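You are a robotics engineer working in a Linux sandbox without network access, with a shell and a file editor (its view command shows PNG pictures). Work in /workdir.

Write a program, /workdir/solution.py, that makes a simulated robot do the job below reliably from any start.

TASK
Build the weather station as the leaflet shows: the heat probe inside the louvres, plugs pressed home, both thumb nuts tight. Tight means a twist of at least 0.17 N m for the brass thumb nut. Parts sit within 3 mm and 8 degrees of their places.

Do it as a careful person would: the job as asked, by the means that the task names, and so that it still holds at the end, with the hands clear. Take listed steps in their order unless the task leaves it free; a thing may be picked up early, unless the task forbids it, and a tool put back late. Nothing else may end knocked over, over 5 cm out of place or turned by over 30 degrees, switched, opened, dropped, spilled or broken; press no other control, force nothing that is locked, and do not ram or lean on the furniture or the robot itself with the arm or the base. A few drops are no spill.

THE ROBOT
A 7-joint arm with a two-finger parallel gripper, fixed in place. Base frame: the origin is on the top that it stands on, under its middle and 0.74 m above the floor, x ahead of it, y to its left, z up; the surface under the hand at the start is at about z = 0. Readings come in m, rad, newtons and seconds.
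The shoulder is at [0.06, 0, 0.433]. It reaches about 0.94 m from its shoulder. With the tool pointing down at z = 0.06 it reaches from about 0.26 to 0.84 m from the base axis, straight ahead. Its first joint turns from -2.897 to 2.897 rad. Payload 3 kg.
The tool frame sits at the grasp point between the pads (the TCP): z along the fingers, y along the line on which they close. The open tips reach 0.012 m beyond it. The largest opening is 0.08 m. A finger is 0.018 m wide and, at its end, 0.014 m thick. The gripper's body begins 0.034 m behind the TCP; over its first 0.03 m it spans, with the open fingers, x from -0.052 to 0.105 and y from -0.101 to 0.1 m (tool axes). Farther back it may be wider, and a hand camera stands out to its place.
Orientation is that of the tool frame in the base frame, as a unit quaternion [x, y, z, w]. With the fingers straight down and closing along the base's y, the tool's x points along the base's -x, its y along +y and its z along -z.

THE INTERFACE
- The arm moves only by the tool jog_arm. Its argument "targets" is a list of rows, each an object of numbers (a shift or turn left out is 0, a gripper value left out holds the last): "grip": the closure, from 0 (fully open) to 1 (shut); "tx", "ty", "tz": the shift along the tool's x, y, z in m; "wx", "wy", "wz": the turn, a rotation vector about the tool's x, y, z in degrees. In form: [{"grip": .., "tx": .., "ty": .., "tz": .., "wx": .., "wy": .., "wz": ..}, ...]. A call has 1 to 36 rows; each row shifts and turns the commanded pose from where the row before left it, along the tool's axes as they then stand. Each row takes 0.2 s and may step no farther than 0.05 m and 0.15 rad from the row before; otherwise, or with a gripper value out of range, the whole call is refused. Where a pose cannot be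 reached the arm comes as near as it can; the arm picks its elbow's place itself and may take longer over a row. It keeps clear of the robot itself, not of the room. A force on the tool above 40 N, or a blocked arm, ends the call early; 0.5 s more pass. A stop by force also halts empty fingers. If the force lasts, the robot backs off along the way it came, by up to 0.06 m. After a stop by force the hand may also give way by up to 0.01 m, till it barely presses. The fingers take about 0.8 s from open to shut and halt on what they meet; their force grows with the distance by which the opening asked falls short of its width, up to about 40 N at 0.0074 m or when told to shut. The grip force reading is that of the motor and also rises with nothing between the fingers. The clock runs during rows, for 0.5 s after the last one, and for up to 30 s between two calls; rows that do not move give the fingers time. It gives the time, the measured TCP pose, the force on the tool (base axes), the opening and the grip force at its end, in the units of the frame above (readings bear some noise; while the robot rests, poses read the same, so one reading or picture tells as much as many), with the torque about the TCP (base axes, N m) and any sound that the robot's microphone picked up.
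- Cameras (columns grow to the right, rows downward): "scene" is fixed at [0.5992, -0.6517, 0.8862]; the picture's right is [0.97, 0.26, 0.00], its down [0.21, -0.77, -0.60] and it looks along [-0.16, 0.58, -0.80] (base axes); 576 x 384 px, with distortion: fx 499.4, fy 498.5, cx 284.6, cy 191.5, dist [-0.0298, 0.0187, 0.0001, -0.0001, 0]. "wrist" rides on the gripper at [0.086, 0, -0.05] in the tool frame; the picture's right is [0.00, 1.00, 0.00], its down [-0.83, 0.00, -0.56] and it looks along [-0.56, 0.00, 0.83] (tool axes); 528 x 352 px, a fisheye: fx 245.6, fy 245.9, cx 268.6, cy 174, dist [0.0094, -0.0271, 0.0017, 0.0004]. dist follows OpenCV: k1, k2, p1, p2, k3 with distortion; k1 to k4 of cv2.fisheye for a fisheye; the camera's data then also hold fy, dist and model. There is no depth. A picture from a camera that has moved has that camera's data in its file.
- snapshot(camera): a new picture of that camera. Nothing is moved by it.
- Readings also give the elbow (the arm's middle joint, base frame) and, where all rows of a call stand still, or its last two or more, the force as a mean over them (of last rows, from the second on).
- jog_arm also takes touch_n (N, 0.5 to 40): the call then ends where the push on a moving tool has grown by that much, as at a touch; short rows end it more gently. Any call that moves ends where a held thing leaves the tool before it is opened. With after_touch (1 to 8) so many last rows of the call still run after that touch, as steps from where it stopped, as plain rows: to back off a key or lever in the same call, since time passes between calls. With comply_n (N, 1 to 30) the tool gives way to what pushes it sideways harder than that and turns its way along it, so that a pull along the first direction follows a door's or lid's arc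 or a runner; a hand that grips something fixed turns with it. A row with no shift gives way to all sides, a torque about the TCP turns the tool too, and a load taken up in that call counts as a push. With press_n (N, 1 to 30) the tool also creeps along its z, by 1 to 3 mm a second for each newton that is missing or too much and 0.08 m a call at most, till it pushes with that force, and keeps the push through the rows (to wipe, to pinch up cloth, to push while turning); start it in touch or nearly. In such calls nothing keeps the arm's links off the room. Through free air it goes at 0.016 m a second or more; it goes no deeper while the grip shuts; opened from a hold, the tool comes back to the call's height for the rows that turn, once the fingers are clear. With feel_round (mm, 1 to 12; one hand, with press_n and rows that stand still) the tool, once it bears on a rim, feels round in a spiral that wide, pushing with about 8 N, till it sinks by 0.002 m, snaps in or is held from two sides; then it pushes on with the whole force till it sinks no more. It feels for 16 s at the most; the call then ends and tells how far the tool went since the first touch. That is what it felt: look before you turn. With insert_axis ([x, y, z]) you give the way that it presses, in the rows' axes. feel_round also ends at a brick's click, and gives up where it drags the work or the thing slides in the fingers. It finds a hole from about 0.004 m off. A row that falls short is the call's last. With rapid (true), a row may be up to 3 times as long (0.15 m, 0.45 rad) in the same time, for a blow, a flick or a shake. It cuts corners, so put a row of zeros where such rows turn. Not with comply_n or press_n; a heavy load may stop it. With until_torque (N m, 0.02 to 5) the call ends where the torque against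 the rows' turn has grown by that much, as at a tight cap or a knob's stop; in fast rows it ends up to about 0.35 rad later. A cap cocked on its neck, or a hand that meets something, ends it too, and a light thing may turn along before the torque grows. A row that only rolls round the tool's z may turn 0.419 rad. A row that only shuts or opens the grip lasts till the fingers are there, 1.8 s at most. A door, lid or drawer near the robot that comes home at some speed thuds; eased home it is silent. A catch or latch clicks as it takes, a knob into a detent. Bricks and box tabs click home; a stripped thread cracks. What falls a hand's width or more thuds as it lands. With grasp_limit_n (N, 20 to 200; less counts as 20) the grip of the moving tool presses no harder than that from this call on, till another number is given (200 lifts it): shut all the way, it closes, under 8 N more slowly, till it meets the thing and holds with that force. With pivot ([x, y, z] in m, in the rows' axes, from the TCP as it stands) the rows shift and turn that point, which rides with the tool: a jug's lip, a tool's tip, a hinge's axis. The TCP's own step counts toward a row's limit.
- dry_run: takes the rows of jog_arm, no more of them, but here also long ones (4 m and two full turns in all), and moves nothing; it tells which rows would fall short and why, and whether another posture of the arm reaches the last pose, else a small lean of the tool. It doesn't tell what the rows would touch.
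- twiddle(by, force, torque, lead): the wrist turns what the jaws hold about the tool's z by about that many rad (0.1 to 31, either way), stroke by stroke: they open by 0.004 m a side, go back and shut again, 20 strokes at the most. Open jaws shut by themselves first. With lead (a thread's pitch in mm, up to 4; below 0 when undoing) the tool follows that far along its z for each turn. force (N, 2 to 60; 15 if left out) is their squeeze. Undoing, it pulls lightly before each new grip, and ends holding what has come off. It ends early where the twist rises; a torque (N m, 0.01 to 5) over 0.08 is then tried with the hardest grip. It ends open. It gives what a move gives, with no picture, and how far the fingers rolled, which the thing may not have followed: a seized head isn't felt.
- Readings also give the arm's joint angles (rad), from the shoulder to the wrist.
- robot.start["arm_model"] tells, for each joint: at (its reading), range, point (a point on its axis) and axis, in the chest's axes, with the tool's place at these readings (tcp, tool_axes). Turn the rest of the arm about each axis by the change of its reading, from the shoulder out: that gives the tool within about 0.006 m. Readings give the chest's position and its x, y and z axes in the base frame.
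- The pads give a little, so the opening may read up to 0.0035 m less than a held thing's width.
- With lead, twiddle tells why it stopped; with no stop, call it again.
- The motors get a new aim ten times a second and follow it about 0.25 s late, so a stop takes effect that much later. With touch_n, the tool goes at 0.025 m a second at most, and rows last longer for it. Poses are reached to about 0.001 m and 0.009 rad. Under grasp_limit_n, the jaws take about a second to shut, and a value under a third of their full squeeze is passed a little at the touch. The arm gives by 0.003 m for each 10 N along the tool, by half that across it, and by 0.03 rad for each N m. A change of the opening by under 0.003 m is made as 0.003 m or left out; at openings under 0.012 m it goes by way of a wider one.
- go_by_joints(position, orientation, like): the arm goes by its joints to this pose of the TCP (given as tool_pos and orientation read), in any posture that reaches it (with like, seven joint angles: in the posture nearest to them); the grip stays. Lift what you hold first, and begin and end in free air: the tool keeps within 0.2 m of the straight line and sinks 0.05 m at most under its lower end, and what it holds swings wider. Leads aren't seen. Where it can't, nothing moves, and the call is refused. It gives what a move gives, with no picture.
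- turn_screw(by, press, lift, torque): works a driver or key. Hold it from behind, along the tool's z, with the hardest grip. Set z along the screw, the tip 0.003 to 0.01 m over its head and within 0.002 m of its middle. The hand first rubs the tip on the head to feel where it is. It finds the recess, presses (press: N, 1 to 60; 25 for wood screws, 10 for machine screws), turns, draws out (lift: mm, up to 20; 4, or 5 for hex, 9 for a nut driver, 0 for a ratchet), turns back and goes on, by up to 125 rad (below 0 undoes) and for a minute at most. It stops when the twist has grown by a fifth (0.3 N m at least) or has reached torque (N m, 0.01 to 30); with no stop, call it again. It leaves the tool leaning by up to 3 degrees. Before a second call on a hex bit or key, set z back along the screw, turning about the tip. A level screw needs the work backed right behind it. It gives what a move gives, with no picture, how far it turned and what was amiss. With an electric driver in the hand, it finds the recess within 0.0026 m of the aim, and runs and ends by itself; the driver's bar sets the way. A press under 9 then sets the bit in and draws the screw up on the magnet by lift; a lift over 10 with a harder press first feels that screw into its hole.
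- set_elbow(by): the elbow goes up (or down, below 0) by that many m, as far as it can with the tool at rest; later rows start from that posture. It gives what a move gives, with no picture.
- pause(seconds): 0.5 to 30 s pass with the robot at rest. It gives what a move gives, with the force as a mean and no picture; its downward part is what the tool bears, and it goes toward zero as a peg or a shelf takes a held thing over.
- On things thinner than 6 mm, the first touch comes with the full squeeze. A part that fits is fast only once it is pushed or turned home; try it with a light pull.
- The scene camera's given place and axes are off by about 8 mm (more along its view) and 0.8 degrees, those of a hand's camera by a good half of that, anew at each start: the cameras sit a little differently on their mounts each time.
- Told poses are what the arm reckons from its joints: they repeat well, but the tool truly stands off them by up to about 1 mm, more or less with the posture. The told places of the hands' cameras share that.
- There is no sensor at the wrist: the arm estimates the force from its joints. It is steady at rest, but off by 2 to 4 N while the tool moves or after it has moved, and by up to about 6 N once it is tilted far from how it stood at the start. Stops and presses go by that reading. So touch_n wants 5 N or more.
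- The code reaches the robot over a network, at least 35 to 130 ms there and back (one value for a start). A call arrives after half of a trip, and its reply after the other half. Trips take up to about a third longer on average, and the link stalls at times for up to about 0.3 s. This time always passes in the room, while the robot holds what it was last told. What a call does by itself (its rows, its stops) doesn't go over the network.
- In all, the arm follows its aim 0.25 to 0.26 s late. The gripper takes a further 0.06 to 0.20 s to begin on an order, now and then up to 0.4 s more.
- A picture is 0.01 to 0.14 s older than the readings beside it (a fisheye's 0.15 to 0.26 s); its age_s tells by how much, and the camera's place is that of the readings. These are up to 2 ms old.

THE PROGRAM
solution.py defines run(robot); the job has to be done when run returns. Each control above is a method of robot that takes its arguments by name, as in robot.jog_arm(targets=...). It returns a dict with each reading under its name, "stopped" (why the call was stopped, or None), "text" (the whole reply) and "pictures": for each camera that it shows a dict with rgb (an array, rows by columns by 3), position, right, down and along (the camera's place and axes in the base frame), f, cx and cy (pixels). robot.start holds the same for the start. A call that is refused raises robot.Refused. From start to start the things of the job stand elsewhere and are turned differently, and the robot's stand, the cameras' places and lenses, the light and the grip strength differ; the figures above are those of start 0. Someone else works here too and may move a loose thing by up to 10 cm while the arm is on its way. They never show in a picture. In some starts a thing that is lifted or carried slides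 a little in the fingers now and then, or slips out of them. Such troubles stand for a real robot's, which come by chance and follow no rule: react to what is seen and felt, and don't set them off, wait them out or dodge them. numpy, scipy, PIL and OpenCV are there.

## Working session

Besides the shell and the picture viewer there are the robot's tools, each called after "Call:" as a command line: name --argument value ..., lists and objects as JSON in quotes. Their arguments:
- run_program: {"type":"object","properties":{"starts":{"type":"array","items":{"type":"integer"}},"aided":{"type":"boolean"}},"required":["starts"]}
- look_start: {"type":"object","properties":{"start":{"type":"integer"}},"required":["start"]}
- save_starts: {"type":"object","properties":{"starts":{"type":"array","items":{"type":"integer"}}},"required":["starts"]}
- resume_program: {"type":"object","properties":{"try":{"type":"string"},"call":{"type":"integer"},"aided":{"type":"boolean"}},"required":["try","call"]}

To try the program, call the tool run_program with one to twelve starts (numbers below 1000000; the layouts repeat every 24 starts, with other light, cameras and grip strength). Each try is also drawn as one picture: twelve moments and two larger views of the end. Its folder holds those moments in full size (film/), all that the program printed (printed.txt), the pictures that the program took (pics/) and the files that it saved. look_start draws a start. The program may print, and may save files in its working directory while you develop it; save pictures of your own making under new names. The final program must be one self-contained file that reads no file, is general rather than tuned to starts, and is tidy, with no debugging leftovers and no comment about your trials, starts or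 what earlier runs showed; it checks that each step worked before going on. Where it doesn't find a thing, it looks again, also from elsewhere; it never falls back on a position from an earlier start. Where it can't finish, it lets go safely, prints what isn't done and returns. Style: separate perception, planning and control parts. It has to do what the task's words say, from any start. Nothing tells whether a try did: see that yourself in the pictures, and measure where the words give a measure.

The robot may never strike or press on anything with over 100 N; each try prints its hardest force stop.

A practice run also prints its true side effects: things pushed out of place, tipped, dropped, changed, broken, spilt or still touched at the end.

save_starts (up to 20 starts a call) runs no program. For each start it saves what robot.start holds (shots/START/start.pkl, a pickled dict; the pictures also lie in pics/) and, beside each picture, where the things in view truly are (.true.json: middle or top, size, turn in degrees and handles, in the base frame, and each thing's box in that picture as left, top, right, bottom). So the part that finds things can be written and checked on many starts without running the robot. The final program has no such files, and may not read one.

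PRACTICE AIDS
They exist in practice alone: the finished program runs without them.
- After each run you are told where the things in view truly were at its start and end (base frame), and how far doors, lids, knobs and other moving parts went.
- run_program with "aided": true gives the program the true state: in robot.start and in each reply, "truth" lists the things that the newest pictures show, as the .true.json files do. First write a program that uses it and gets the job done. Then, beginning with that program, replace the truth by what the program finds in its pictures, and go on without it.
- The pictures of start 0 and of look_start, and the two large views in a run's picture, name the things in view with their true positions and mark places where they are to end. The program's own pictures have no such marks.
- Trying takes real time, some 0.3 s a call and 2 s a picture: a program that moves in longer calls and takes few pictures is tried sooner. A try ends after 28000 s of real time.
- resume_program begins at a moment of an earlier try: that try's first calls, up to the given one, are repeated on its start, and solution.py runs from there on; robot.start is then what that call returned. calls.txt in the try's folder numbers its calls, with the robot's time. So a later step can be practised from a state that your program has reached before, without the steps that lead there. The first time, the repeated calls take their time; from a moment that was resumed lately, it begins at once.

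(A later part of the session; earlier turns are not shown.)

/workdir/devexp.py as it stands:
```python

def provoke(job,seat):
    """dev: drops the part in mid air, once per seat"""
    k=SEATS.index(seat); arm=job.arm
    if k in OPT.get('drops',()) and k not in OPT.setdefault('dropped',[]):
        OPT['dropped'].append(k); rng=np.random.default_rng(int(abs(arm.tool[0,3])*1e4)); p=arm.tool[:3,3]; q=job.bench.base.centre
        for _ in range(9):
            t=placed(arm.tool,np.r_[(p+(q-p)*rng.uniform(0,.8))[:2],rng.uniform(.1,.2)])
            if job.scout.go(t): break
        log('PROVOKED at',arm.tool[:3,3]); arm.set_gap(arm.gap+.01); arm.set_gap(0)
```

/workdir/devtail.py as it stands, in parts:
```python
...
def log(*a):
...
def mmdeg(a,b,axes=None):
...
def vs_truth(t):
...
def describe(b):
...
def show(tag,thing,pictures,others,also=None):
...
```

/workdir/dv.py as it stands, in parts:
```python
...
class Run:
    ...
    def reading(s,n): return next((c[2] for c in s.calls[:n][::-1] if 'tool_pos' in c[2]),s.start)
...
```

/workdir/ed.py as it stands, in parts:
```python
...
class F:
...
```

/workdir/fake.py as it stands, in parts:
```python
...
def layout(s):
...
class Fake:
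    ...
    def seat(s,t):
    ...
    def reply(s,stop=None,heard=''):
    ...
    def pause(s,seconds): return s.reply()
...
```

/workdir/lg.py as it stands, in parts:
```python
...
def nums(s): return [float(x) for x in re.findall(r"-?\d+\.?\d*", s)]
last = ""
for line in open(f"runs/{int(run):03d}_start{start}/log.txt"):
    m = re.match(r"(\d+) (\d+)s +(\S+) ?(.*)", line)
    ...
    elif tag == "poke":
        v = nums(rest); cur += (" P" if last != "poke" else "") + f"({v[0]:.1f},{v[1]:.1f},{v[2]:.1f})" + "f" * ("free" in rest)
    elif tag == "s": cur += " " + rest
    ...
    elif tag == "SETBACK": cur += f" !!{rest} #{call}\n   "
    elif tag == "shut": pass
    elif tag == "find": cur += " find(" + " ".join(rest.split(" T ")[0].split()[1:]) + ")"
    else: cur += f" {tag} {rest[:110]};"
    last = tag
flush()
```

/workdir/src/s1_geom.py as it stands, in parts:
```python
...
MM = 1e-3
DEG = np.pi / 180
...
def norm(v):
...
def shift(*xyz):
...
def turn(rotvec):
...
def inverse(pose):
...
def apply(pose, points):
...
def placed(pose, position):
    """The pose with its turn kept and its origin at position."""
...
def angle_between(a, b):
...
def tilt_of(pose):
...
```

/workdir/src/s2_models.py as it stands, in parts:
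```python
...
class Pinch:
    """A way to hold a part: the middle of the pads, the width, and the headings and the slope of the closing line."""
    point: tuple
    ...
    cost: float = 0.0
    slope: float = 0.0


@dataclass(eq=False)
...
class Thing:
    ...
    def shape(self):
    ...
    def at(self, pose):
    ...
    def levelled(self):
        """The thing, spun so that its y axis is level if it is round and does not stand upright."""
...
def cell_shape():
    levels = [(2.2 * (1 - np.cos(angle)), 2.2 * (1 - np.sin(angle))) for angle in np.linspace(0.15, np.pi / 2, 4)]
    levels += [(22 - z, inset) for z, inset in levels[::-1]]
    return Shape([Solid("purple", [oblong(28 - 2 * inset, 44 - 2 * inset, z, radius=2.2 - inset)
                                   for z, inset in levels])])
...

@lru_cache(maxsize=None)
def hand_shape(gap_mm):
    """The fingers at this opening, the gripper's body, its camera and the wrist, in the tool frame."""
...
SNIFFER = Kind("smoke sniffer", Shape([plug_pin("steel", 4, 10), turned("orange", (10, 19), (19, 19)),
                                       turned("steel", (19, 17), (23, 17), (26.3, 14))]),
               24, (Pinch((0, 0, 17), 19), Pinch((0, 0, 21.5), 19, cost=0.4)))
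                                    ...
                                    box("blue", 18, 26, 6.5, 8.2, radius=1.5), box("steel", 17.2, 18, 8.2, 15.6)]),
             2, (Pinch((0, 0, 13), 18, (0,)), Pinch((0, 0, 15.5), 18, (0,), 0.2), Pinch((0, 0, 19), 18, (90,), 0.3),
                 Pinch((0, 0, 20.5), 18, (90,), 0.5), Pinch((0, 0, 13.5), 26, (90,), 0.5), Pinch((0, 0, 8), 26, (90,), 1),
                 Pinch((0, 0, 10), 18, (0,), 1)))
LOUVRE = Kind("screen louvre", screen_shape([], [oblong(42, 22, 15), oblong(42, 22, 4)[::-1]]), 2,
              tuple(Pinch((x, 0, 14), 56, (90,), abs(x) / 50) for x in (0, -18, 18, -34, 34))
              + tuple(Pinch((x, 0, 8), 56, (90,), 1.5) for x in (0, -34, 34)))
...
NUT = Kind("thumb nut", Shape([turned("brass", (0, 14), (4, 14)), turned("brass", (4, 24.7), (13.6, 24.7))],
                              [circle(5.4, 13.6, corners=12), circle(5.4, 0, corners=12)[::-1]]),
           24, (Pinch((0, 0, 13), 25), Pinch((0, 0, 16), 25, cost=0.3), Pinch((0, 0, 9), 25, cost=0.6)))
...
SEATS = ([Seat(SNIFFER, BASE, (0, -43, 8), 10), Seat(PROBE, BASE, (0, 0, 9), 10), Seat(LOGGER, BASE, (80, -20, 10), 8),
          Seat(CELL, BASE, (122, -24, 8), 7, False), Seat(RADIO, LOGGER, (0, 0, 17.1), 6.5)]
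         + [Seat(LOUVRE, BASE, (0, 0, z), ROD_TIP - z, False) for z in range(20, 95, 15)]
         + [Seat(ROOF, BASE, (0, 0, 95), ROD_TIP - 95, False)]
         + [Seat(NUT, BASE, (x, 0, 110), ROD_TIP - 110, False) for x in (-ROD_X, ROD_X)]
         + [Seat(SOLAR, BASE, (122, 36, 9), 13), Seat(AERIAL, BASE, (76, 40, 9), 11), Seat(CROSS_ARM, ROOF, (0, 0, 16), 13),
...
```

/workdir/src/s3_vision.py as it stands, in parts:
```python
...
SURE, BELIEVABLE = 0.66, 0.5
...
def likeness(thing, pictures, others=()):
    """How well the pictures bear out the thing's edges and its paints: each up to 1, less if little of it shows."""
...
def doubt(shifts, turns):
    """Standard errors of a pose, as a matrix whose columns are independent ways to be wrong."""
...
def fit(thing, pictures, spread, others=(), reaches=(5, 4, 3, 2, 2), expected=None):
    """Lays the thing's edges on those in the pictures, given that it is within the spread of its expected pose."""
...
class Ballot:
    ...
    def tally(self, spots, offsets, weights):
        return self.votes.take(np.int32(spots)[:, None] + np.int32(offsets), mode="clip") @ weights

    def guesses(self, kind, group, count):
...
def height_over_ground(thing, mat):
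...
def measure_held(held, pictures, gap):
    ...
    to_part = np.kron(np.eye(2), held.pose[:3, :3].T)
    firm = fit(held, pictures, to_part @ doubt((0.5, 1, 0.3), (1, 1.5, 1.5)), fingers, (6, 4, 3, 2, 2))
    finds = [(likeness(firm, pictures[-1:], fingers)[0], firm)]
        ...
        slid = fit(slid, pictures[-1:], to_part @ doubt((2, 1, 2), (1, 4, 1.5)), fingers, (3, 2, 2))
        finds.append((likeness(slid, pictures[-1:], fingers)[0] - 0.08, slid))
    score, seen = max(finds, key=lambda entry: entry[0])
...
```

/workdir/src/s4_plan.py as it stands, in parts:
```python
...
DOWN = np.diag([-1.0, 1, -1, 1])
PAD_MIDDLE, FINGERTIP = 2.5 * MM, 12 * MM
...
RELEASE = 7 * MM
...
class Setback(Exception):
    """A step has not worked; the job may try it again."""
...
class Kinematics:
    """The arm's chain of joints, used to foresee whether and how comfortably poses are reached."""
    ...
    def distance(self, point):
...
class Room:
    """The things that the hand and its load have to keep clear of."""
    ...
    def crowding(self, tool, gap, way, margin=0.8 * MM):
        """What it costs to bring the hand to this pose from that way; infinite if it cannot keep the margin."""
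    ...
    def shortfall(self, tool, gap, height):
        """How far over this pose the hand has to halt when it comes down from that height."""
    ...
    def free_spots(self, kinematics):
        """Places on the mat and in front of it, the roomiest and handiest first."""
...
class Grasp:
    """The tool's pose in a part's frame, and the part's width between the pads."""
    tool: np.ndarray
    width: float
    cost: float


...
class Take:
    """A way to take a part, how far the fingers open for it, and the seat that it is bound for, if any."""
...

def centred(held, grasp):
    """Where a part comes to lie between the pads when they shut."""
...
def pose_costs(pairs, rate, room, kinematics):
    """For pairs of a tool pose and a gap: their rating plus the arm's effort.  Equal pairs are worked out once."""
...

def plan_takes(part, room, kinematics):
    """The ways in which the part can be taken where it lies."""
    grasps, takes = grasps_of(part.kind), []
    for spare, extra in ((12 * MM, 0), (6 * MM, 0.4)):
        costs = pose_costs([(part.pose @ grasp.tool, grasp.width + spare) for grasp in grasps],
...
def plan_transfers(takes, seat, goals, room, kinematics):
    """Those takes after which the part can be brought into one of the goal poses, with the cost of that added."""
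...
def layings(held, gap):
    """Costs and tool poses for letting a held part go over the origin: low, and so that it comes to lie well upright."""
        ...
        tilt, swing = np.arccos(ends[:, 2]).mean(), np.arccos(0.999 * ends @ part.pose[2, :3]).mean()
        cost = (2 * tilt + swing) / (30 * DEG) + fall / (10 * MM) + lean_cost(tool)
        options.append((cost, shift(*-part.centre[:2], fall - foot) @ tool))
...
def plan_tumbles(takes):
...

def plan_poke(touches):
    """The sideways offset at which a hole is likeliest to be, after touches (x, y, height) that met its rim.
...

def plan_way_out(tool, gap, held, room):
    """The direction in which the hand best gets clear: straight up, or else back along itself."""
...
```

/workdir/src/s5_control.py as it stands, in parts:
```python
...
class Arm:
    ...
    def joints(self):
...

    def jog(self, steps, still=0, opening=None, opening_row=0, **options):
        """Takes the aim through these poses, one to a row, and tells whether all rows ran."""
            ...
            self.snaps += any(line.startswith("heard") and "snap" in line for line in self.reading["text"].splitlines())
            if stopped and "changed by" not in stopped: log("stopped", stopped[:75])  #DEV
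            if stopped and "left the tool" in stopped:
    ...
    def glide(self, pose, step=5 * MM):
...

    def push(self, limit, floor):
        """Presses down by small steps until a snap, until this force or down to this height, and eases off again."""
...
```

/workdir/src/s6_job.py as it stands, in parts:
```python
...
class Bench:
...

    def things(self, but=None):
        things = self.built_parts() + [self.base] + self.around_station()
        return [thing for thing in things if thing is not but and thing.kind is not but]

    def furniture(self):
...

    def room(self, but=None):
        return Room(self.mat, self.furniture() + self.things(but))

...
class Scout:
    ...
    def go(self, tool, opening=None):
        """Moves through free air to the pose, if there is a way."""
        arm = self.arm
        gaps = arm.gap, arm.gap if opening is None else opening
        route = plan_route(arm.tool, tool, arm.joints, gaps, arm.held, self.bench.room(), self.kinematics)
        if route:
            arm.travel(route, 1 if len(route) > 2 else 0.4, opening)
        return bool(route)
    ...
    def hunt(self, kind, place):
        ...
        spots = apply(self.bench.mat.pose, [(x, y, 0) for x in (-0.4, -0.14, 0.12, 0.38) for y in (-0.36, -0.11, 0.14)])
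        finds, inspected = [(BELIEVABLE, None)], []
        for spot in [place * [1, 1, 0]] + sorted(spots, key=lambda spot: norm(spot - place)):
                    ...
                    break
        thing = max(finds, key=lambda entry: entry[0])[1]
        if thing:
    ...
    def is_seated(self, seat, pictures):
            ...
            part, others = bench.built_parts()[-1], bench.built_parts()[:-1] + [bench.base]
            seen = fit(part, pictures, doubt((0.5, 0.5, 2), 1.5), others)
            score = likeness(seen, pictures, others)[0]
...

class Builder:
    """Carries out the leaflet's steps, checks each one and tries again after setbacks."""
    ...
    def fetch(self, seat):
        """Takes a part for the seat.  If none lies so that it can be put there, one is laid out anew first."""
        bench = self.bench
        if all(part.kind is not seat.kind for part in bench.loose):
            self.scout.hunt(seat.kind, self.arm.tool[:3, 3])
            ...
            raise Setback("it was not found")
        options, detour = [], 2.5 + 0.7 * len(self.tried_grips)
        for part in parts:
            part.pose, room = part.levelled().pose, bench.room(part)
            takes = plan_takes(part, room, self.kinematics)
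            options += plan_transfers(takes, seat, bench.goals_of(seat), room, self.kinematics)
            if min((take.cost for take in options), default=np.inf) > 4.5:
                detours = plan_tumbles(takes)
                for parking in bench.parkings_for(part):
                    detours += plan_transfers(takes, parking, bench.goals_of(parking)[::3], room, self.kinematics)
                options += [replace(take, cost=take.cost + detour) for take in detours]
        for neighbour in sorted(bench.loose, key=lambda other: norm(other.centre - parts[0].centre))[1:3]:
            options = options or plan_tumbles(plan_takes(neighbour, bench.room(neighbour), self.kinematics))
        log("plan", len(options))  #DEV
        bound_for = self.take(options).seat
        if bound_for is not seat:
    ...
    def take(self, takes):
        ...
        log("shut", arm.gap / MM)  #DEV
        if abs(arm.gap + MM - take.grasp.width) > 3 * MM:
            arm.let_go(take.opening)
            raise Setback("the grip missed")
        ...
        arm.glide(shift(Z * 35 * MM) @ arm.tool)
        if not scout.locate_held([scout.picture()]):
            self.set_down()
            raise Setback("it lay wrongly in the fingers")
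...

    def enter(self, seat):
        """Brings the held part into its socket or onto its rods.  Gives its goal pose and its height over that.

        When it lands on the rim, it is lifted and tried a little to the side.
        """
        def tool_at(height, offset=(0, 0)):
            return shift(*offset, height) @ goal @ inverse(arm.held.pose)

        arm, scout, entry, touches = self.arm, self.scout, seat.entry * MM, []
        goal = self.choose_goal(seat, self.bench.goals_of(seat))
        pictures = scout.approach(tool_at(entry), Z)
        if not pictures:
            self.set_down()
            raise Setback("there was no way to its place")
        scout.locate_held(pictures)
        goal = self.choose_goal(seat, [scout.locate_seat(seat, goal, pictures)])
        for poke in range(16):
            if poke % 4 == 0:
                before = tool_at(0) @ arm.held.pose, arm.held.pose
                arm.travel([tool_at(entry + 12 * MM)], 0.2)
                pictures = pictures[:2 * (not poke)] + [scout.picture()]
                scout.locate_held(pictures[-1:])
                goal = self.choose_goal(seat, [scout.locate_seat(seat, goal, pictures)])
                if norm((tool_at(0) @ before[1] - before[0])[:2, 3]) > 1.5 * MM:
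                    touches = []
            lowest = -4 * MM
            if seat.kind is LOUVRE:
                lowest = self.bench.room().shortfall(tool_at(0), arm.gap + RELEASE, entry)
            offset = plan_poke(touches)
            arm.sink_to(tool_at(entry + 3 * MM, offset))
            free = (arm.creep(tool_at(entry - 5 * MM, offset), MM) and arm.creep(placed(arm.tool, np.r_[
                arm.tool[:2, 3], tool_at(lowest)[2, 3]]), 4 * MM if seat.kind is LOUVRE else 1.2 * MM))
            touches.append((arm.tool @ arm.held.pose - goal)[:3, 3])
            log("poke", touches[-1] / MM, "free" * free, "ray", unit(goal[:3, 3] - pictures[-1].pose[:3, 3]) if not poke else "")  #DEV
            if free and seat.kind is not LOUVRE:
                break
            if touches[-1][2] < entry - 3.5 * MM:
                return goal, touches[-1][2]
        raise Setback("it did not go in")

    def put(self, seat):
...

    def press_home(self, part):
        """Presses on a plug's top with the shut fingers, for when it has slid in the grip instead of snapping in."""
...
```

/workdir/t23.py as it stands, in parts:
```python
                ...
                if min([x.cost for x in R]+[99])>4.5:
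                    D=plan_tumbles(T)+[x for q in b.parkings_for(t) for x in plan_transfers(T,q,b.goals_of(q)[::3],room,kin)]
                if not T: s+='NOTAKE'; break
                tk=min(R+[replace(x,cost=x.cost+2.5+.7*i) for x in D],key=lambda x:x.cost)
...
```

```bash
cd /workdir && cat > t38.py <<'EOF'
from dv import *
for rn,st in ((15,2),(15,7),(17,0),(17,5),(17,4)):
    R=pickle.load(open(f'runs/0{rn}_start{st}/rec.pkl','rb')); Q=np.array([c[2]['joint angles'] for c in R['calls'] if 'joint angles' in c[2]])
    print(rn,st,Q[::len(Q)//16,2].round(1),np.abs(Q[:,2]).max())
EOF
python t38.py; cat fake.py; cat ed.py
```

```text
15 2 [ 0.4  0.2  0.3  0.1  0.5  0.1  0.1 -0.9 -0.8 -0.5 -0.2 -0.   0.  -0.1 -0.1 -0.3 -0.2] 1.353
15 7 [ 0.2 -0.1 -0.2 -0.1 -0.1 -0.3 -0.  -0.   0.  -0.  -0.  -0.1 -0.2 -0.2 -0.3 -0.3 -0.4] 0.55
17 0 [ 0.2 -0.1  0.3 -0.2 -0.1 -0.1 -0.1 -0.2 -0.1 -0.2 -0.1 -0.1 -0.1 -0.  -0.   0.3  0.7] 0.75
17 5 [ 0.2  0.1  0.4  0.1  0.1  0.2  0.1  0.1  0.   0.  -0.1  0.2  0.8  1.2  1.   1.1  1. ] 1.819
17 4 [-0.3 -0.2  0.   0.3  1.2  0.5  0.6  0.2  0.3  0.5  1.2  1.3  1.3  1.4  1.1  1.   1.8] 1.843
"""offline stand-in robot: python fake.py START [key=value]; quick=1 skips survey; drop=N drops part at Nth carry; move=N shoves part"""
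from dv import *
import dv
exec(compile(open('devexp.py').read(),'devexp.py','exec'),dv.__dict__)
INK=np.vstack([np.linspace(a,b,9) for k in CELL_PRINT for a,b in zip(k,k[1:])])
def layout(s):
    T=[]
    for u in sum([tr.truth(int(d.split('/')[-1])) for d in glob.glob('shots/*') if int(d.split('/')[-1])%24==s%24],[])+sum([d['T'] for d in pickle.load(open('surv.pkl','rb')) if d['s']==s%24],[]):
        if u['name'] in NAMES and 'centre' in u and not any(v['name']==u['name'] and norm(np.subtract(v['centre'],u['centre']))<.02 for v in T): T.append(u)
    mat=Thing(MAT,tframe(T)@shift(-0.15,0.115,0)); L=[unpk(f) for f in pickle.load(open('found.pkl','rb')).get(s%24,[]) if f[0] in ('solar panel',) or f[0] in('logger board',) ]
    L+=[tthing(u) for u in T if NAMES[u['name']] not in [l.kind for l in L]]
    for k,at in ((AERIAL,(90,-122,7)),(SOLAR,(280,-5,7)),(NUT,(0,-115,6)),(NUT,(-90,-115,6)),(LOUVRE,(-278,-10,6)),(LOUVRE,(-278,-105,6))):
        if sum(l.kind is k for l in L)<sum(q.kind is k for q in SEATS): L.append(Thing(k,mat.pose@shift(np.array(at)*MM)))
    return mat,L
class Fake:
    offline=True
    class Refused(Exception): pass
    def __init__(s,n):
        s.start=pickle.load(open(f'shots/{n}/start.pkl','rb')); s.mat,s.L=layout(n); s.base=Thing(BASE,s.mat.pose@BASE_ON_MAT); s.T=s.A=toolof(s.start); s.kin=Kinematics(s.start)
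        s.q=np.array([s.start['joint angles']]); s.gap=.08; s.held=None; s.t=0; s.cam=Camera(s.start['pictures']['wrist'],s.T); s.start['pictures']['wrist']=s.snapshot('wrist')['pictures']['wrist']; s.F=0; s.fast=set(); s.carries=0; s.rng=np.random.default_rng(OPT.get('seed',0)); s.turns={}
    def snapshot(s,camera):
        C=s.T@s.cam.mount; rays=s.cam.rays; zb=np.full(rays.shape[:2],9.); im=np.zeros(rays.shape,np.float32)+PAINTS['table'][:3]; g=s.gap/MM
        pads=Shape([box(p,17.5,o-i,-5,11.1,(0,sd*(g+i+o)/2)) for sd in(-1,1) for p,i,o in(("black",0,8.9),("white",8.9,14.1))])
        for sh,P in [(t.shape,t.pose) for t in s.L+[s.mat,s.base,Thing(HOLDERS,s.mat.pose)]]+[(pads,s.T)]:
            V=inverse(P)@C; e=V[:3,3]
            for so in sh.solids:
                c=apply(inverse(V),so.centre); m=np.nonzero(rays@np.float32(unit(c))>(np.sqrt(1-(so.radius/norm(c))**2) if so.radius<norm(c) else -1)); r=rays[m]@np.float32(V[:3,:3].T)
                rate=r@np.float32(so.normals.T); re_=np.float32(so.offsets-so.normals@e)/(rate+1e-12); en=np.where(rate<0,re_,0); f=en.argmax(1); en=en.max(1,initial=0); ok=(en<np.where(rate>0,re_,9).min(1))&(en<zb[m])&(en>0)
                col=np.outer(0.8+0.2*(so.normals[f]@P[2,:3]),PAINTS[so.paint][:3]); hit=e+r*en[:,None]
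                for rim in sh.rims: col[np.all((hit>rim.min(0)-1e-4)&(hit<rim.max(0)+1e-4),1)&(norm(hit-rim.mean(0))<norm(rim[0]-rim.mean(0)))]*=.4
                if sh is CELL.shape and len(hit): col[cKDTree(np.c_[INK,np.full(len(INK),22)]*MM).query(hit)[0]<.001]=200
                m=(m[0][ok],m[1][ok]); zb[m]=en[ok]; im[m]=col[ok]
        d=dict(s.start['pictures']['wrist'],rgb=np.uint8(np.clip(blurred(im,.8)+np.random.randn(*im.shape)*1.5,0,255)),position=C[:3,3],right=C[:3,0],down=C[:3,1],along=C[:3,2])
        return dict(pictures={'wrist':d},text='',stopped=None)
    def seat(s,t):
        for q in SEATS+PARKINGS:
            if q.kind is t.kind:
                P=q.pose_on(s.base.pose if q.host is BASE else s.mat.pose if q.host is HOLDERS else [l for l in s.L if l.kind is q.host][0].pose)
                if norm(P[:2,3]-t.pose[:2,3])<.0025 and not any(l is not t and norm(l.pose[:3,3]-P[:3,3])<.003 for l in s.L): return q,P[2,3]+(t.kind is NUT)*max(.005-s.turns.get(t,0)/6283,0)
        return None,None
    def reply(s,stop=None,heard=''):
        return dict(time_s=s.t,tool_pos=list(s.T[:3,3]),orientation=list(Rotation.from_matrix(s.T[:3,:3]).as_quat()),ft_force=[0,0,s.F],moment=[0,0,0],finger_gap=s.gap,gripper_force=0,stopped=stop,text=heard and 'heard: '+heard,pictures={},**{'joint angles':list(s.q[0])})
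    def fall(s,t):
        R=sum([t.kind.rests[g] for g in('upright','stable')],[])
        while 1:
            t.pose=placed(turn(Z*s.rng.uniform(0,7))@R[s.rng.integers(len(R))],t.pose[:3,3]+s.rng.normal(size=3)*.02); t.pose[2,3]-=height_over_ground(t,s.mat)
            if not overlap(t,[l for l in s.L+[s.base] if l is not t]): break
        print('  FAKE: dropped',t.kind.name,t.centre,tilt_of(t.pose)/DEG)
    def jog_arm(s,targets,touch_n=40,until_torque=None,press_n=None,**o):
        assert 1<=len(targets)<=36; heard=''; import json; json.dumps([targets,o])
        for r in targets:
            v=np.array([r.get(k,0) for k in('tx','ty','tz','wx','wy','wz')],float); v[3:]*=DEG; assert norm(v[:3])<=.05 and norm(v[3:])<=(.15 if np.any(v[:5]) else .419),r
            s.t+=.2; s.A=s.A@shift(v[:3])@turn(v[3:]); s.T=s.A; s.q,sh=s.kin.solve(s.T[None],s.q,25); s.F=0
            if sh[0]>.003: print('  FAKE: short',sh)
            if 'grip' in r:
                g=.08*(1-r['grip'])
                if s.held and g>s.gap+.001:
                    t=s.held[0]; s.held=None; q,z=s.seat(t); t.pose[2,3]=z if q else t.pose[2,3]-height_over_ground(t,s.mat)
                if not s.held:
                    for t in s.L:
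                        c=apply(inverse(s.T)@t.pose,t.shape.cloud); c=c[(abs(c[:,0])<.009)&(c[:,2]>-.005)&(c[:,2]<.011)&(abs(c[:,1])<s.gap/2+.001),1]
                        if len(c) and np.ptp(c)>g: g=np.ptp(c)-.0007; s.held=(t,shift(0,-(c.max()+c.min())/2,0)@inverse(s.T)@t.pose); s.carries+=1; s.way=0; break
                    s.gap=g
            if s.held:
                t=s.held[0]; t.pose=s.T@s.held[1]; q,z=s.seat(t); s.way+=norm(v[:3])
                if q and (t.pose[2,3]<z or t in s.fast):
                    s.F=(z-t.pose[2,3])*3200; s.T=shift(Z*(z-t.pose[2,3]))@s.T; t.pose[2,3]=z
                    if q.plug and t not in s.fast and s.F>12: s.fast.add(t); heard='snap'
                    if abs(s.F)>touch_n: s.A=s.T; return s.reply('changed by',heard)
                if q and t.kind is NUT and t.pose[2,3]<z+.002:
                    s.turns[t]=s.turns.get(t,0)+v[5]
                    if s.turns[t]>31.4 and until_torque: return s.reply('the torque rose')
                if s.carries in np.ravel(OPT.get('drop',-1)) and s.way>.12: s.fall(t); s.held=None; s.gap=0; return s.reply('the held thing left the tool','thud')
        return s.reply(None,heard)
    def twiddle(s,**k): s.held=None; return s.reply('twist')
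    def pause(s,seconds): return s.reply()
if __name__=='__main__':
    OPT.update({a.split('=')[0]:eval(a.split('=')[1]) for a in sys.argv[2:]}); R=Fake(int(sys.argv[1]))
    if 'quick' in OPT:
        built={}
        for i,q in enumerate(SEATS[:OPT['quick']]):
            t=[l for l in R.L if l.kind is q.kind and l not in built.values()][0]; t.pose=q.pose_on(R.base.pose if q.host is BASE else [l for l in R.L if l.kind is q.host][0].pose); built[i]=t
        OPT['state']=base64.b64encode(pickle.dumps(dict(mat=pk(R.mat),base=pk(R.base),loose=[pk(t) for t in R.L if t not in built.values()],built={i:inverse(R.base.pose)@t.pose for i,t in built.items()},mount=R.cam.mount,told=R.cam.mount,gains=R.cam.gains)))
    for k in np.ravel(OPT.get('move',[])):
        t=[l for l in R.L if l.kind is SEATS[k].kind][0]; P=t.pose
        while t.pose is P or overlap(t,[l for l in R.L+[R.base] if l is not t]): t.pose=shift(*unit(R.rng.normal(size=2))*.09,0)@P; t.pose[2,3]-=height_over_ground(t,R.mat)
    run(R)
import glob
class F:
    def __init__(s,k): s.f=glob.glob(f'/workdir/src/s{k}*.py')[0] if isinstance(k,int) else k; s.s=open(s.f).read()
    def __enter__(s): return s
    def __call__(s,a,b):
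        assert s.s.count(a)==1,(s.s.count(a),a); s.s=s.s.replace(a,b)
    def between(s,a,b,new):
        "replace from start of a up to (not including) b"
        assert s.s.count(a)==1,(s.s.count(a),a); i=s.s.index(a); j=s.s.index(b,i+1) if b else len(s.s); s.s=s.s[:i]+new+s.s[j:]
    def __exit__(s,e,*a):
        if not e: open(s.f,'w').write(s.s)
```

```bash
cd /workdir && cp -r src bak/src_017 && cat > e1.py <<'EOF'
from ed import F
with F(2) as r:
    r("levels = [(2.2 * (1 - np.cos(angle)), 2.2 * (1 - np.sin(angle)))","levels = [(2.8 * (1 - np.cos(angle)), 2.8 * (1 - np.sin(angle)))")
    r("radius=2.2 - inset","radius=2.8 - inset")
    r.between("             2, (Pinch((0, 0, 13), 18, (0,)),","LOUVRE = ",'''             2, (Pinch((0, 0, 13), 18, (0,), 0.5), Pinch((0, 0, 15.5), 18, (0,), 0.7), Pinch((0, 0, 10), 18, (0,), 1),
                 Pinch((0, 0, 20.5), 18, (90,), 0.5, pitches=(0,)), Pinch((0, 0, 8), 26, (90,), 1))
             + tuple(Pinch((x, 0, 13.3), 26, (90,), abs(x) / 10) for x in (0, -5, 5)))
''')
    r('''    slope: float = 0.0
''','''    slope: float = 0.0
    pitches: tuple = tuple(range(-180, 180, 10))
''')
    r('"""A way to hold a part: the middle of the pads, the width, and the headings and the slope of the closing line."""','"""A way to hold a part: the pads\' middle, the width, the closing line\'s headings and slope, and turns about it."""')
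with F(3) as r:
    r('''        return self.votes.take(np.int32(spots)[:, None] + np.int32(offsets), mode="clip") @ weights
''','''        return np.concatenate([self.votes.take(spots[first:first + 2000, None] + offsets, mode="clip") @ weights
                               for first in range(0, len(spots), 2000)])
''')
    r("doubt((0.5, 1, 0.3), (1, 1.5, 1.5)), fingers","doubt((0.3, 0.7, 0.15), (0.5, 0.5, 1.2)), fingers")
    r("fingers)[0] - 0.08, slid))","fingers)[0] - 0.06 - 0.2 * angle_between(slid.pose, held.pose), slid))")
with F(4) as r:
    r.between("def plan_poke(","def plan_way_out","")
    r('''    """The tool's pose in a part's frame, and the part's width between the pads."""
    tool: np.ndarray
    width: float
    cost: float
''','''    """The tool's pose in a part's frame, and the part's width between the pads.  In a rough grasp the part may swivel."""
    tool: np.ndarray
    width: float
    cost: float
    rough: bool = False
''')
    r.between("@lru_cache(maxsize=None)\ndef grasps_of","def centred",'''def fit_in_hand(kind, tool, width):
    """What it costs that a part held in this way comes close to the hand; infinite if it meets more than the pads."""
    cloud = apply(inverse(tool), kind.shape.cloud)
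    gaps = np.min([[solid.distance(cloud).min() for solid in hand_shape(width + spare).solids[:10]] for spare in (1.4, 12)], 0)
    return np.exp(-gaps[2:].min() / (3 * MM)) if gaps[:2].min() > 0.3 * MM and gaps[2:].min() > 2 * MM else np.inf


@lru_cache(maxsize=None)
def grasps_of(kind):
    """All proper ways to hold a part.  From the side it may also be held by the fingertips, as it must be when it lies."""
    grasps = []
    for pinch in kind.pinches:
        for heading, flip, pitch in itertools.product(pinch.headings, (-90, 90), pinch.pitches):
            for back in (0, 3.5, 7) if abs(pitch) > 40 else (0,):
                tool = (shift(np.array(pinch.point) * MM) @ turn(X * pinch.slope * DEG) @ turn(Z * (heading + flip) * DEG)
                        @ turn(Y * pitch * DEG) @ DOWN @ shift(0, 0, -PAD_MIDDLE - back * MM))
                grasps.append(Grasp(tool, pinch.width * MM, pinch.cost + back / 10 + fit_in_hand(kind, tool, pinch.width)))
    return [grasp for grasp in grasps if grasp.cost < np.inf]


def rough_grasps(part):
    """Ways to pinch a part anyhow round its middle, just to get it out of a cramped spot."""
    grasps, middle = [], shift(apply(part.pose, part.kind.middle))
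    for heading, roll, pitch, back in itertools.product(range(0, 360, 20), (-20, 0, 20), (-20, 0, 20, 40), (6, 10)):
        tool = (inverse(part.pose) @ middle @ turn(Z * heading * DEG) @ turn(X * roll * DEG) @ turn(Y * pitch * DEG)
                @ DOWN @ shift(0, 0, -back * MM))
        x, y, z = apply(inverse(tool), part.shape.cloud).T
        between = y[(np.abs(x) < 10 * MM) & (z < FINGERTIP + MM)]
        low, high = between.min(initial=0), between.max(initial=0)
        tool, width = tool @ shift(0, (low + high) / 2, 0), int((high - low) / MM) + 1
        if 5 < width < 68:
            grasps.append(Grasp(tool, width * MM, width / 8 + back / 8 + fit_in_hand(part.kind, tool, width), True))
    return [grasp for grasp in grasps if grasp.cost < np.inf]


''')
    r('''def plan_takes(part, room, kinematics):
    """The ways in which the part can be taken where it lies."""
    grasps, takes = grasps_of(part.kind), []
''','''def plan_takes(part, room, kinematics, rough=False):
    """The ways in which the part can be taken where it lies."""
    grasps, takes = rough_grasps(part) if rough else grasps_of(part.kind), []
''')
    r("cost = (2 * tilt + swing)","cost = (4 * tilt + swing)")
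with F(5) as r:
    r('''    def push(self, limit, floor):''','''    def feel_for_hole(self, force):
        """Slides the held part round on the rim that it bears on, and presses it down with this force where it sinks."""
        self.jog([], 8, press_n=force, feel_round=4, insert_axis=[float(value) for value in -self.tool[2, :3]])
        self.aim = self.tool

    def push(self, limit, floor):''')
    r('''    def jog(self,''','''    def straighten(self):
        """Raises the elbow when it has drifted to one side, which it does over many moves."""
        if abs(self.joints[2]) > 0.8:
            log("elbow", self.joints, self.reading.get("elbow")); before = self.tool  #DEV
            with suppress(self.robot.Refused):
                self.reading = self.robot.set_elbow(by=0.2)
            log("elbow", self.joints, self.reading.get("elbow"), mmdeg(before, self.tool))  #DEV

    def jog(self,''')
    r('if stopped and "changed by" not in stopped:','if stopped and "changed by" not in stopped and "it sank" not in stopped and "torque" not in stopped:')
with F(6) as r:
    r('''        arm = self.arm
        gaps = arm.gap,''','''        arm = self.arm
        arm.straighten()
        gaps = arm.gap,''')
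    r("arm.travel(route, 1 if len(route) > 2 else 0.4, opening)","arm.travel(route, 0.4 if len(route) == 2 else 0.65 if arm.held else 1, opening)")
    r.between("        finds, inspected = [(BELIEVABLE","        thing = max(finds",'''        spots, finds, inspected = spots[spots[:, 0] > 0.2], [(BELIEVABLE, None)], []
        for spot in [place * [1, 1, 0]] + sorted(spots, key=lambda spot: norm(spot - place)):
            score, thing = self.search(kind, spot, 0.26, 0.17)
            if score > 0.3 and all(norm(thing.centre - other) > 15 * MM for other in inspected):
                inspected.append(thing.centre)
                finds.append(self.search(kind, thing.centre, 0.13 + kind.shape.radius, 0.04))
                if finds[-1][0] > SURE or min(score, finds[-1][0]) > BELIEVABLE + 0.05:
                    break
''')
    r.between('''            seen = fit(part, pictures, doubt((0.5, 0.5, 2), 1.5), others)''','''class Builder''','''            seen = fit(part, pictures, doubt(0.7, 0.7) if views else doubt(0.4, 0.4), others, (3, 2))
            score = likeness(seen, pictures, others)[0]
            log("after", score, mmdeg(part, seen), vs_truth(part)); show("after", seen, pictures, others)  #DEV
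            if score > (0.33 if views else 0.45) and norm(seen.centre - part.centre) < 3 * MM:
                return True
        return False


''')
    r.between('''        options, detour = [], 2.5''','''        log("plan"''','''        options, detour = [], 2.5 + 0.7 * len(self.tried_grips)
        for part in parts:
            part.pose, room = part.levelled().pose, bench.room(part)
            takes = plan_takes(part, room, kinematics)
            options += plan_transfers(takes, seat, bench.goals_of(seat), room, kinematics)
            if min((take.cost for take in options), default=np.inf) > 4.5:
                detours = plan_tumbles(takes or plan_takes(part, room, kinematics, rough=True))
                for parking in bench.parkings_for(part):
                    detours += plan_transfers(takes, parking, bench.goals_of(parking)[::3], room, kinematics)
                options += [replace(take, cost=take.cost + detour) for take in detours]
        for neighbour in sorted(bench.loose, key=lambda other: norm(other.centre - parts[0].centre))[1:4]:
            if not options and plan_takes(parts[0], bench.room(parts[0], neighbour), kinematics, rough=True):
                options = plan_tumbles(plan_takes(neighbour, bench.room(neighbour), kinematics))
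''')
    r('''        """Takes a part for the seat.  If none lies so that it can be put there, one is laid out anew first."""
        bench = self.bench
''','''        """Takes a part for the seat.  If none lies so that it can be put there, it or a neighbour is laid out anew first."""
        bench, kinematics = self.bench, self.kinematics
''')
    r('''    def things(self, but=None):
        things = self.built_parts() + [self.base] + self.around_station()
        return [thing for thing in things if thing is not but and thing.kind is not but]
''','''    def things(self, *but):
        things = self.built_parts() + [self.base] + self.around_station()
        return [thing for thing in things if thing not in but and thing.kind not in but]
''')
    r('''    def room(self, but=None):
        return Room(self.mat, self.furniture() + self.things(but))''','''    def room(self, *but):
        return Room(self.mat, self.furniture() + self.things(*but))''')
    r.between("    def enter(self, seat):","    def press_home",'''    def enter(self, seat):
        """Brings the held part into its socket or onto its rods, and gives its goal pose.

        Where it lands on the rim it feels for the hole.  If that fails, it is lifted, measured anew and turned a little.
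        """
        def tool_at(height, twist=0):
            return shift(Z * height) @ goal @ turn(Z * twist * DEG) @ inverse(arm.held.pose)

        def is_in():
            pose = inverse(goal) @ arm.tool @ arm.held.pose
            log("poke", pose[:3, 3] / MM, tilt_of(pose) / DEG)  #DEV
            return arm.snaps > snaps or (pose[2, 3] < max(entry - 4 * MM, 3.6 * MM) and tilt_of(pose) < 12 * DEG)

        arm, scout, entry, snaps = self.arm, self.scout, seat.entry * MM, self.arm.snaps
        goal = self.choose_goal(seat, self.bench.goals_of(seat))
        pictures = scout.approach(tool_at(entry), Z)
        if not pictures:
            self.set_down()
            raise Setback("there was no way to its place")
        scout.locate_held(pictures)
        goal = self.choose_goal(seat, [scout.locate_seat(seat, goal, pictures)])
        for force, twist in ((12, 0), (15, 0), (18, 1.5), (18, -1.5)):
            arm.travel([tool_at(entry + 12 * MM)], 0.2)
            pictures.append(scout.picture())
            scout.locate_held(pictures[-1:])
            goal = self.choose_goal(seat, [scout.locate_seat(seat, goal, pictures)])
            lowest, step, pictures = -2 * MM, 1.2 * MM, []
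            if seat.kind is LOUVRE:
                lowest, step = self.bench.room().shortfall(tool_at(0), arm.gap + RELEASE, entry), 4 * MM
            arm.sink_to(tool_at(entry + 3 * MM, twist))
            if not arm.creep(tool_at(entry - 5 * MM, twist), MM) and not is_in():
                log("feel")  #DEV
                arm.feel_for_hole(force)
                if is_in() and arm.snaps == snaps:
                    scout.locate_held([scout.picture()])
            if is_in():
                if arm.snaps == snaps:
                    arm.creep(placed(arm.tool, np.r_[arm.tool[:2, 3], tool_at(lowest)[2, 3]]), step)
                is_in()  #DEV
                return goal
            arm.glide(shift(Z * 10 * MM) @ arm.tool)
        raise Setback("it did not go in")

    def put(self, seat):
        """Puts the held part in its seat, presses it home and lets go."""
        arm, snaps = self.arm, self.arm.snaps
        goal = self.enter(seat)
        if seat.kind not in (LOUVRE, NUT) and arm.snaps == snaps:
            arm.push(PLUG_PUSH if seat.plug else SEATING_PUSH, (goal @ inverse(arm.held.pose))[2, 3] - 5 * MM)
        self.bench.add(seat, goal)
        arm.let_go(arm.gap + RELEASE)
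        self.scout.back_out()

''')
    r('''        if abs(arm.gap + MM - take.grasp.width) > 3 * MM:
''','''        if not (3 * MM if take.grasp.rough else take.grasp.width - 4 * MM) < arm.gap < take.grasp.width + 2 * MM:
''')
    r("        if not scout.locate_held([scout.picture()]):\n            self.set_down()","        if not (take.grasp.rough or scout.locate_held([scout.picture()])):\n            self.set_down()")
with F('fake.py') as r:
    r("    def pause(","    def set_elbow(s,by): return s.reply()\n    def pause(")
with F('t23.py') as r:
    r("D=plan_tumbles(T)+","D=plan_tumbles(T or plan_takes(t,room,kin,True))+")
    r("if not T: s+='NOTAKE'; break","if not T: s+='R'\n                if not R+D: s+='NOTAKE'; break")
with F('lg.py') as r:
    r('''f"({v[0]:.1f},{v[1]:.1f},{v[2]:.1f})" + "f" * ("free" in rest)''','''f"({v[0]:.1f},{v[1]:.1f},{v[2]:.1f})" * (rest != prev) + (f"t{v[3]:.0f}" if v[3:] and v[3] > 3 else ""); prev = rest''')
    r('last = ""\n','last = prev = ""\n')
    r('''    elif tag == "shut": pass''','''    elif tag == "shut": pass
    elif tag == "feel": cur += " FEEL"
    elif tag == "print": cur += ""
    elif tag == "host": cur += f" host{nums(rest)[0]:.2f}"
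    elif tag == "after": cur += f" after{nums(rest)[0]:.2f} " + rest.split("T d=")[-1] * ("T d" in rest)''')
EOF
python e1.py && (timeout 560 python t23.py 0 4 > /tmp/a.txt 2>&1 & timeout 560 python t23.py 14 2 3 15 > /tmp/b.txt 2>&1; wait); cat /tmp/a.txt /tmp/b.txt
```

```text
smoke sniffer 4320 2s
   180 -90 (130,2mm)>90 (90,1mm)>90 (90,1mm)>90 (90,1mm)>90  | (130,2mm)>90 OK5.2 | (130,2mm)>90 (90,1mm)>90 (90,1mm)>90 (90,1mm)>90 
   90 -75 (90,1mm)>90 (90,1mm)>90 (90,1mm)>90 (90,1mm)>90  | R(90,2mm)>90 OK4.9 | (90,1mm)>90 (90,1mm)>90 (90,1mm)>90 (90,1mm)>90 
   49 -90 OK2.6 | OK4.7 | OK2.3
  138s
radio module 1262 1s
   180 -90 R(120,13mm)>93 (50,2mm)>38 OK3.8 | (110,2mm)>93 (50,2mm)>38 OK3.4 | (120,1mm)>118 (60,2mm)>48 OK2.5
   38 180 OK4.1 | OK3.7 | OK3.5
   93 0 (50,2mm)>38 OK3.8 | (50,2mm)>38 OK2.2 | R(63,2mm)>38 OK2.4
   118 -90 (60,1mm)>48 OK2.3 | R(73,11mm)>93 (50,2mm)>38 OK3.4 | (60,2mm)>48 OK2.5
   48 90 OK4.6 | OK2.7 | OK6.4
  81s
stub aerial 3588 2s
   94 150 PARK7.1 | (100,2mm)>94 PARK8.1 | PARK8.2
   180 -90 (150,2mm)>94 PARK8.3 | (120,2mm)>94 PARK9.2 | (140,2mm)>94 PARK8.4
  58s
logger board 720 1s
   180 -90 (90,21mm)>33 OK2.0 | (90,1mm)>33 OK2.0 | (80,21mm)>33 OK3.0
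   33 180 OK1.4 | OK4.7 | OK1.5
   145 180 (70,2mm)>33 OK3.1 | (70,2mm)>33 OK1.6 | (70,2mm)>33 OK2.9
   82 180 (40,2mm)>33 OK1.4 | (10,2mm)>0 OK0.6 | (10,2mm)>0 OK0.6
   82 -90 OK4.5 | (30,2mm)>33 OK1.5 | OK3.9
  27s
cell pack 1080 1s
   180 -90 (100,2mm)>90 (50,2mm)>0 OK3.0 | (130,2mm)>90 (20,2mm)>0 OK3.2 | (60,32mm)>0 OK3.2
   90 0 (20,2mm)>0 OK3.2 | (30,2mm)>0 OK3.1 | (30,2mm)>0 OK3.1
   90 -90 (40,2mm)>0 OK3.2 | (50,2mm)>0 OK3.2 | (50,1mm)>0 OK3.0
  48s
cross arm 202 1s
   90 -90 OK5.7 | OK5.8 | OK7.5
   180 -90 (90,2mm)>36 OK0.9 | (120,1mm)>90 OK6.1 | (90,2mm)>36 OK0.9
   36 0 R(36,2mm)>36 OK0.6 | OK0.9 | OK1.8
  15s
```

```bash
cd /workdir && cat > t39.py <<'EOF'
from fake import *
st=pickle.load(open('shots/2/start.pkl','rb')); kin=Kinematics(st)
mat,L=layout(2); b=Bench(mat); b.loose=[l for l in L if l.kind is not SNIFFER]
u,f=SNIFFER.topples
print([(a,round(np.arccos(f[np.abs(np.arccos(u[:,2])/DEG-a)<3,2]).mean()/DEG)) for a in range(0,180,6)])
t=Thing(SNIFFER,placed(turn(Y*np.pi/2),b.room().free_spots(kin)[0])); t.pose[2,3]-=height_over_ground(t,mat)
T=plan_takes(t,b.room(),kin); D=plan_tumbles(T); seen={}
for k,d in sorted(zip(T,D),key=lambda x:x[0].cost):
    p=round(np.arctan2(k.grasp.tool[2,0],-k.grasp.tool[2,2])/DEG)
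    if p not in seen:
        seen[p]=1; R=plan_transfers([k],SEATS[0],b.goals_of(SEATS[0]),b.room(),kin); print(describe(k),'tumble %.1f'%d.cost,[r.cost for r in R],[(round(c,1),round(tilt_of(x@inverse(k.grasp.tool))/DEG)) for c,x in layings(t.at(inverse(k.grasp.tool)),.026)][:10])
EOF
python t39.py | sed 's/np.float64//g'
```

```text
[(0, 90), (6, 72), (12, 74), (18, 75), (24, 77), (30, 79), (36, 77), (42, 79), (48, 81), (54, 88), (60, 91), (66, 91), (72, 91), (78, 91), (84, 91), (90, 91), (96, 91), (102, 95), (108, 97), (114, 97), (120, 96), (126, 96), (132, 97), (138, 97), (144, 157), (150, 179), (156, 179), (162, 179), (168, 179), (174, 179)]
cost 0.76 w 19 open 31 lean 0 pitch -90 at [-4.  0. 17.] tumble 13.3 [] [((16.3), 50), ((14.2), 60), ((13.5), 70), ((12.8), 80), ((12.5), 90), ((13.3), 100), ((14.0), 110), ((14.6), 120), ((15.0), 130), ((19.3), 140)]
cost 0.89 w 19 open 31 lean 10 pitch -80 at [-7.  0. 18.] tumble 13.4 [] [((15.2), 40), ((14.1), 50), ((13.7), 60), ((13.1), 70), ((12.7), 80), ((12.5), 90), ((13.4), 100), ((14.2), 110), ((14.8), 120), ((15.3), 130)]
cost 0.99 w 19 open 31 lean 0 pitch 90 at [-4.  0. 17.] tumble 13.5 [] [((17.6), 130), ((15.2), 120), ((14.3), 110), ((13.3), 100), ((12.5), 90), ((12.8), 80), ((13.2), 70), ((13.6), 60), ((13.7), 50), ((13.4), 40)]
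cost 1.02 w 19 open 31 lean 20 pitch -70 at [-7.  0. 19.] tumble 13.7 [] [((15.3), 30), ((13.5), 40), ((13.6), 50), ((13.4), 60), ((13.0), 70), ((12.8), 80), ((12.6), 90), ((13.5), 100), ((14.4), 110), ((15.2), 120)]
cost 1.17 w 19 open 31 lean -10 pitch -100 at [-7.  0. 16.] tumble 13.8 [] [((16.2), 60), ((14.0), 70), ((13.2), 80), ((12.6), 90), ((13.2), 100), ((13.9), 110), ((14.4), 120), ((14.8), 130), ((18.8), 140), ((23.8), 150)]
cost 1.20 w 19 open 31 lean -10 pitch 80 at [-7.  0. 18.] tumble 13.8 [] [((17.3), 120), ((14.8), 110), ((13.7), 100), ((12.6), 90), ((12.7), 80), ((13.1), 70), ((13.5), 60), ((13.5), 50), ((13.1), 40), ((13.6), 30)]
cost 1.24 w 19 open 31 lean 30 pitch -60 at [-6.  0. 20.] tumble 14.0 [] [((14.9), 20), ((13.7), 30), ((13.0), 40), ((13.3), 50), ((13.3), 60), ((13.1), 70), ((12.9), 80), ((12.8), 90), ((13.8), 100), ((14.9), 110)]
cost 1.32 w 19 open 31 lean 10 pitch 100 at [-7.  0. 16.] tumble 13.9 [] [((21.2), 140), ((15.4), 130), ((14.7), 120), ((14.0), 110), ((13.2), 100), ((12.5), 90), ((12.9), 80), ((13.3), 70), ((13.9), 60), ((14.0), 50)]
cost 1.55 w 19 open 31 lean -20 pitch 70 at [-7.  0. 19.] tumble 14.4 [] [((16.9), 110), ((14.2), 100), ((12.9), 90), ((12.8), 80), ((13.0), 70), ((13.4), 60), ((13.3), 50), ((12.9), 40), ((13.3), 30), ((13.3), 20)]
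cost 1.63 w 19 open 31 lean 40 pitch -50 at [-5.  0. 21.] tumble 14.3 [] [((14.9), 10), ((13.4), 20), ((13.2), 30), ((12.7), 40), ((13.2), 50), ((13.4), 60), ((13.2), 70), ((13.0), 80), ((13.0), 90), ((14.2), 100)]
cost 2.71 w 19 open 31 lean -30 pitch 60 at [-6.  0. 20.] tumble 15.4 [(5.639135776672963)] [((16.3), 100), ((13.4), 90), ((13.2), 80), ((13.1), 70), ((13.3), 60), ((13.2), 50), ((12.7), 40), ((13.0), 30), ((13.0), 20), ((13.3), 10)]
cost 3.00 w 19 open 31 lean 20 pitch 110 at [-7.  0. 19.] tumble 15.6 [] [((26.3), 150), ((19.2), 140), ((14.9), 130), ((14.4), 120), ((13.9), 110), ((13.3), 100), ((12.6), 90), ((13.0), 80), ((13.6), 70), ((14.2), 60)]
cost 3.07 w 19 open 31 lean -20 pitch -110 at [-7.  0. 19.] tumble 16.0 [] [((15.8), 70), ((13.7), 80), ((12.9), 90), ((13.3), 100), ((13.9), 110), ((14.3), 120), ((14.6), 130), ((18.6), 140), ((23.6), 150), ((25.8), 160)]
```

```bash
cd /workdir && cat > t39.py <<'EOF'
from fake import *
st=pickle.load(open('shots/2/start.pkl','rb')); kin=Kinematics(st)
for lay in map(int,sys.argv[1:]):
  mat,L=layout(lay); b=Bench(mat); b.loose=[l for l in L if l.kind is not SNIFFER]; room=b.room()
  G=grasps_of(SNIFFER); goals=b.goals_of(SEATS[0])
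  ok=plan_transfers([Take(None,g,0,g.cost) for g in G],SEATS[0],goals,room,kin); print(lay,sorted({round(np.arctan2(k.grasp.tool[2,0],-k.grasp.tool[2,2])/DEG) for k in ok}))
  for sp in room.free_spots(kin)[[0,9]]:
    out=[]
    for h in range(0,360,45):
        t=Thing(SNIFFER,placed(turn(Z*h*DEG)@turn(Y*np.pi/2),sp)); t.pose[2,3]-=height_over_ground(t,mat)
        c=pose_costs([(t.pose@k.grasp.tool,.025) for k in ok],lambda tool,gap:room.crowding(tool,gap,-tool[:3,2]),room,kin)+[k.cost for k in ok]; out.append(round(c.min(),1))
    print(sp.round(2),np.array(out))
EOF
python t39.py 2 9 & python t39.py 7 4 > /tmp/b.txt; wait; cat /tmp/b.txt
```

```text
2 [-40, -30, -20, -10, 0, 10, 20, 30, 40, 50, 60]
[0.5  0.02 0.  ] [5.5 6.5 6.8 6.  inf 6.3 5.4 5.4]
[0.72 0.02 0.  ] [inf inf 6.8 6.4 5.8 5.4 5.4 5.6]
9 [-40, -30, -20, -10, 0, 10, 20, 30, 40, 50]
[0.5  0.02 0.  ] [inf inf inf inf inf inf inf inf]
[0.56 0.08 0.  ] [inf inf inf inf inf inf inf inf]
7 [-40, -30, -20, -10, 0, 10, 20, 30, 40, 50, 60]
[ 0.49 -0.42  0.  ] [inf inf inf inf 4.9 4.9 4.9 5.1]
[ 0.45 -0.34  0.  ] [inf inf inf inf 5.3 4.9 4.9 5. ]
4 [-40, -30, -20, -10, 0, 10, 20, 30, 40, 50, 60]
[ 0.36 -0.34  0.  ] [inf 6.2 5.8 inf 5.4 4.9 4.9 5. ]
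[ 0.41 -0.34  0.  ] [inf inf inf inf 5.4 4.9 4.9 5. ]
```

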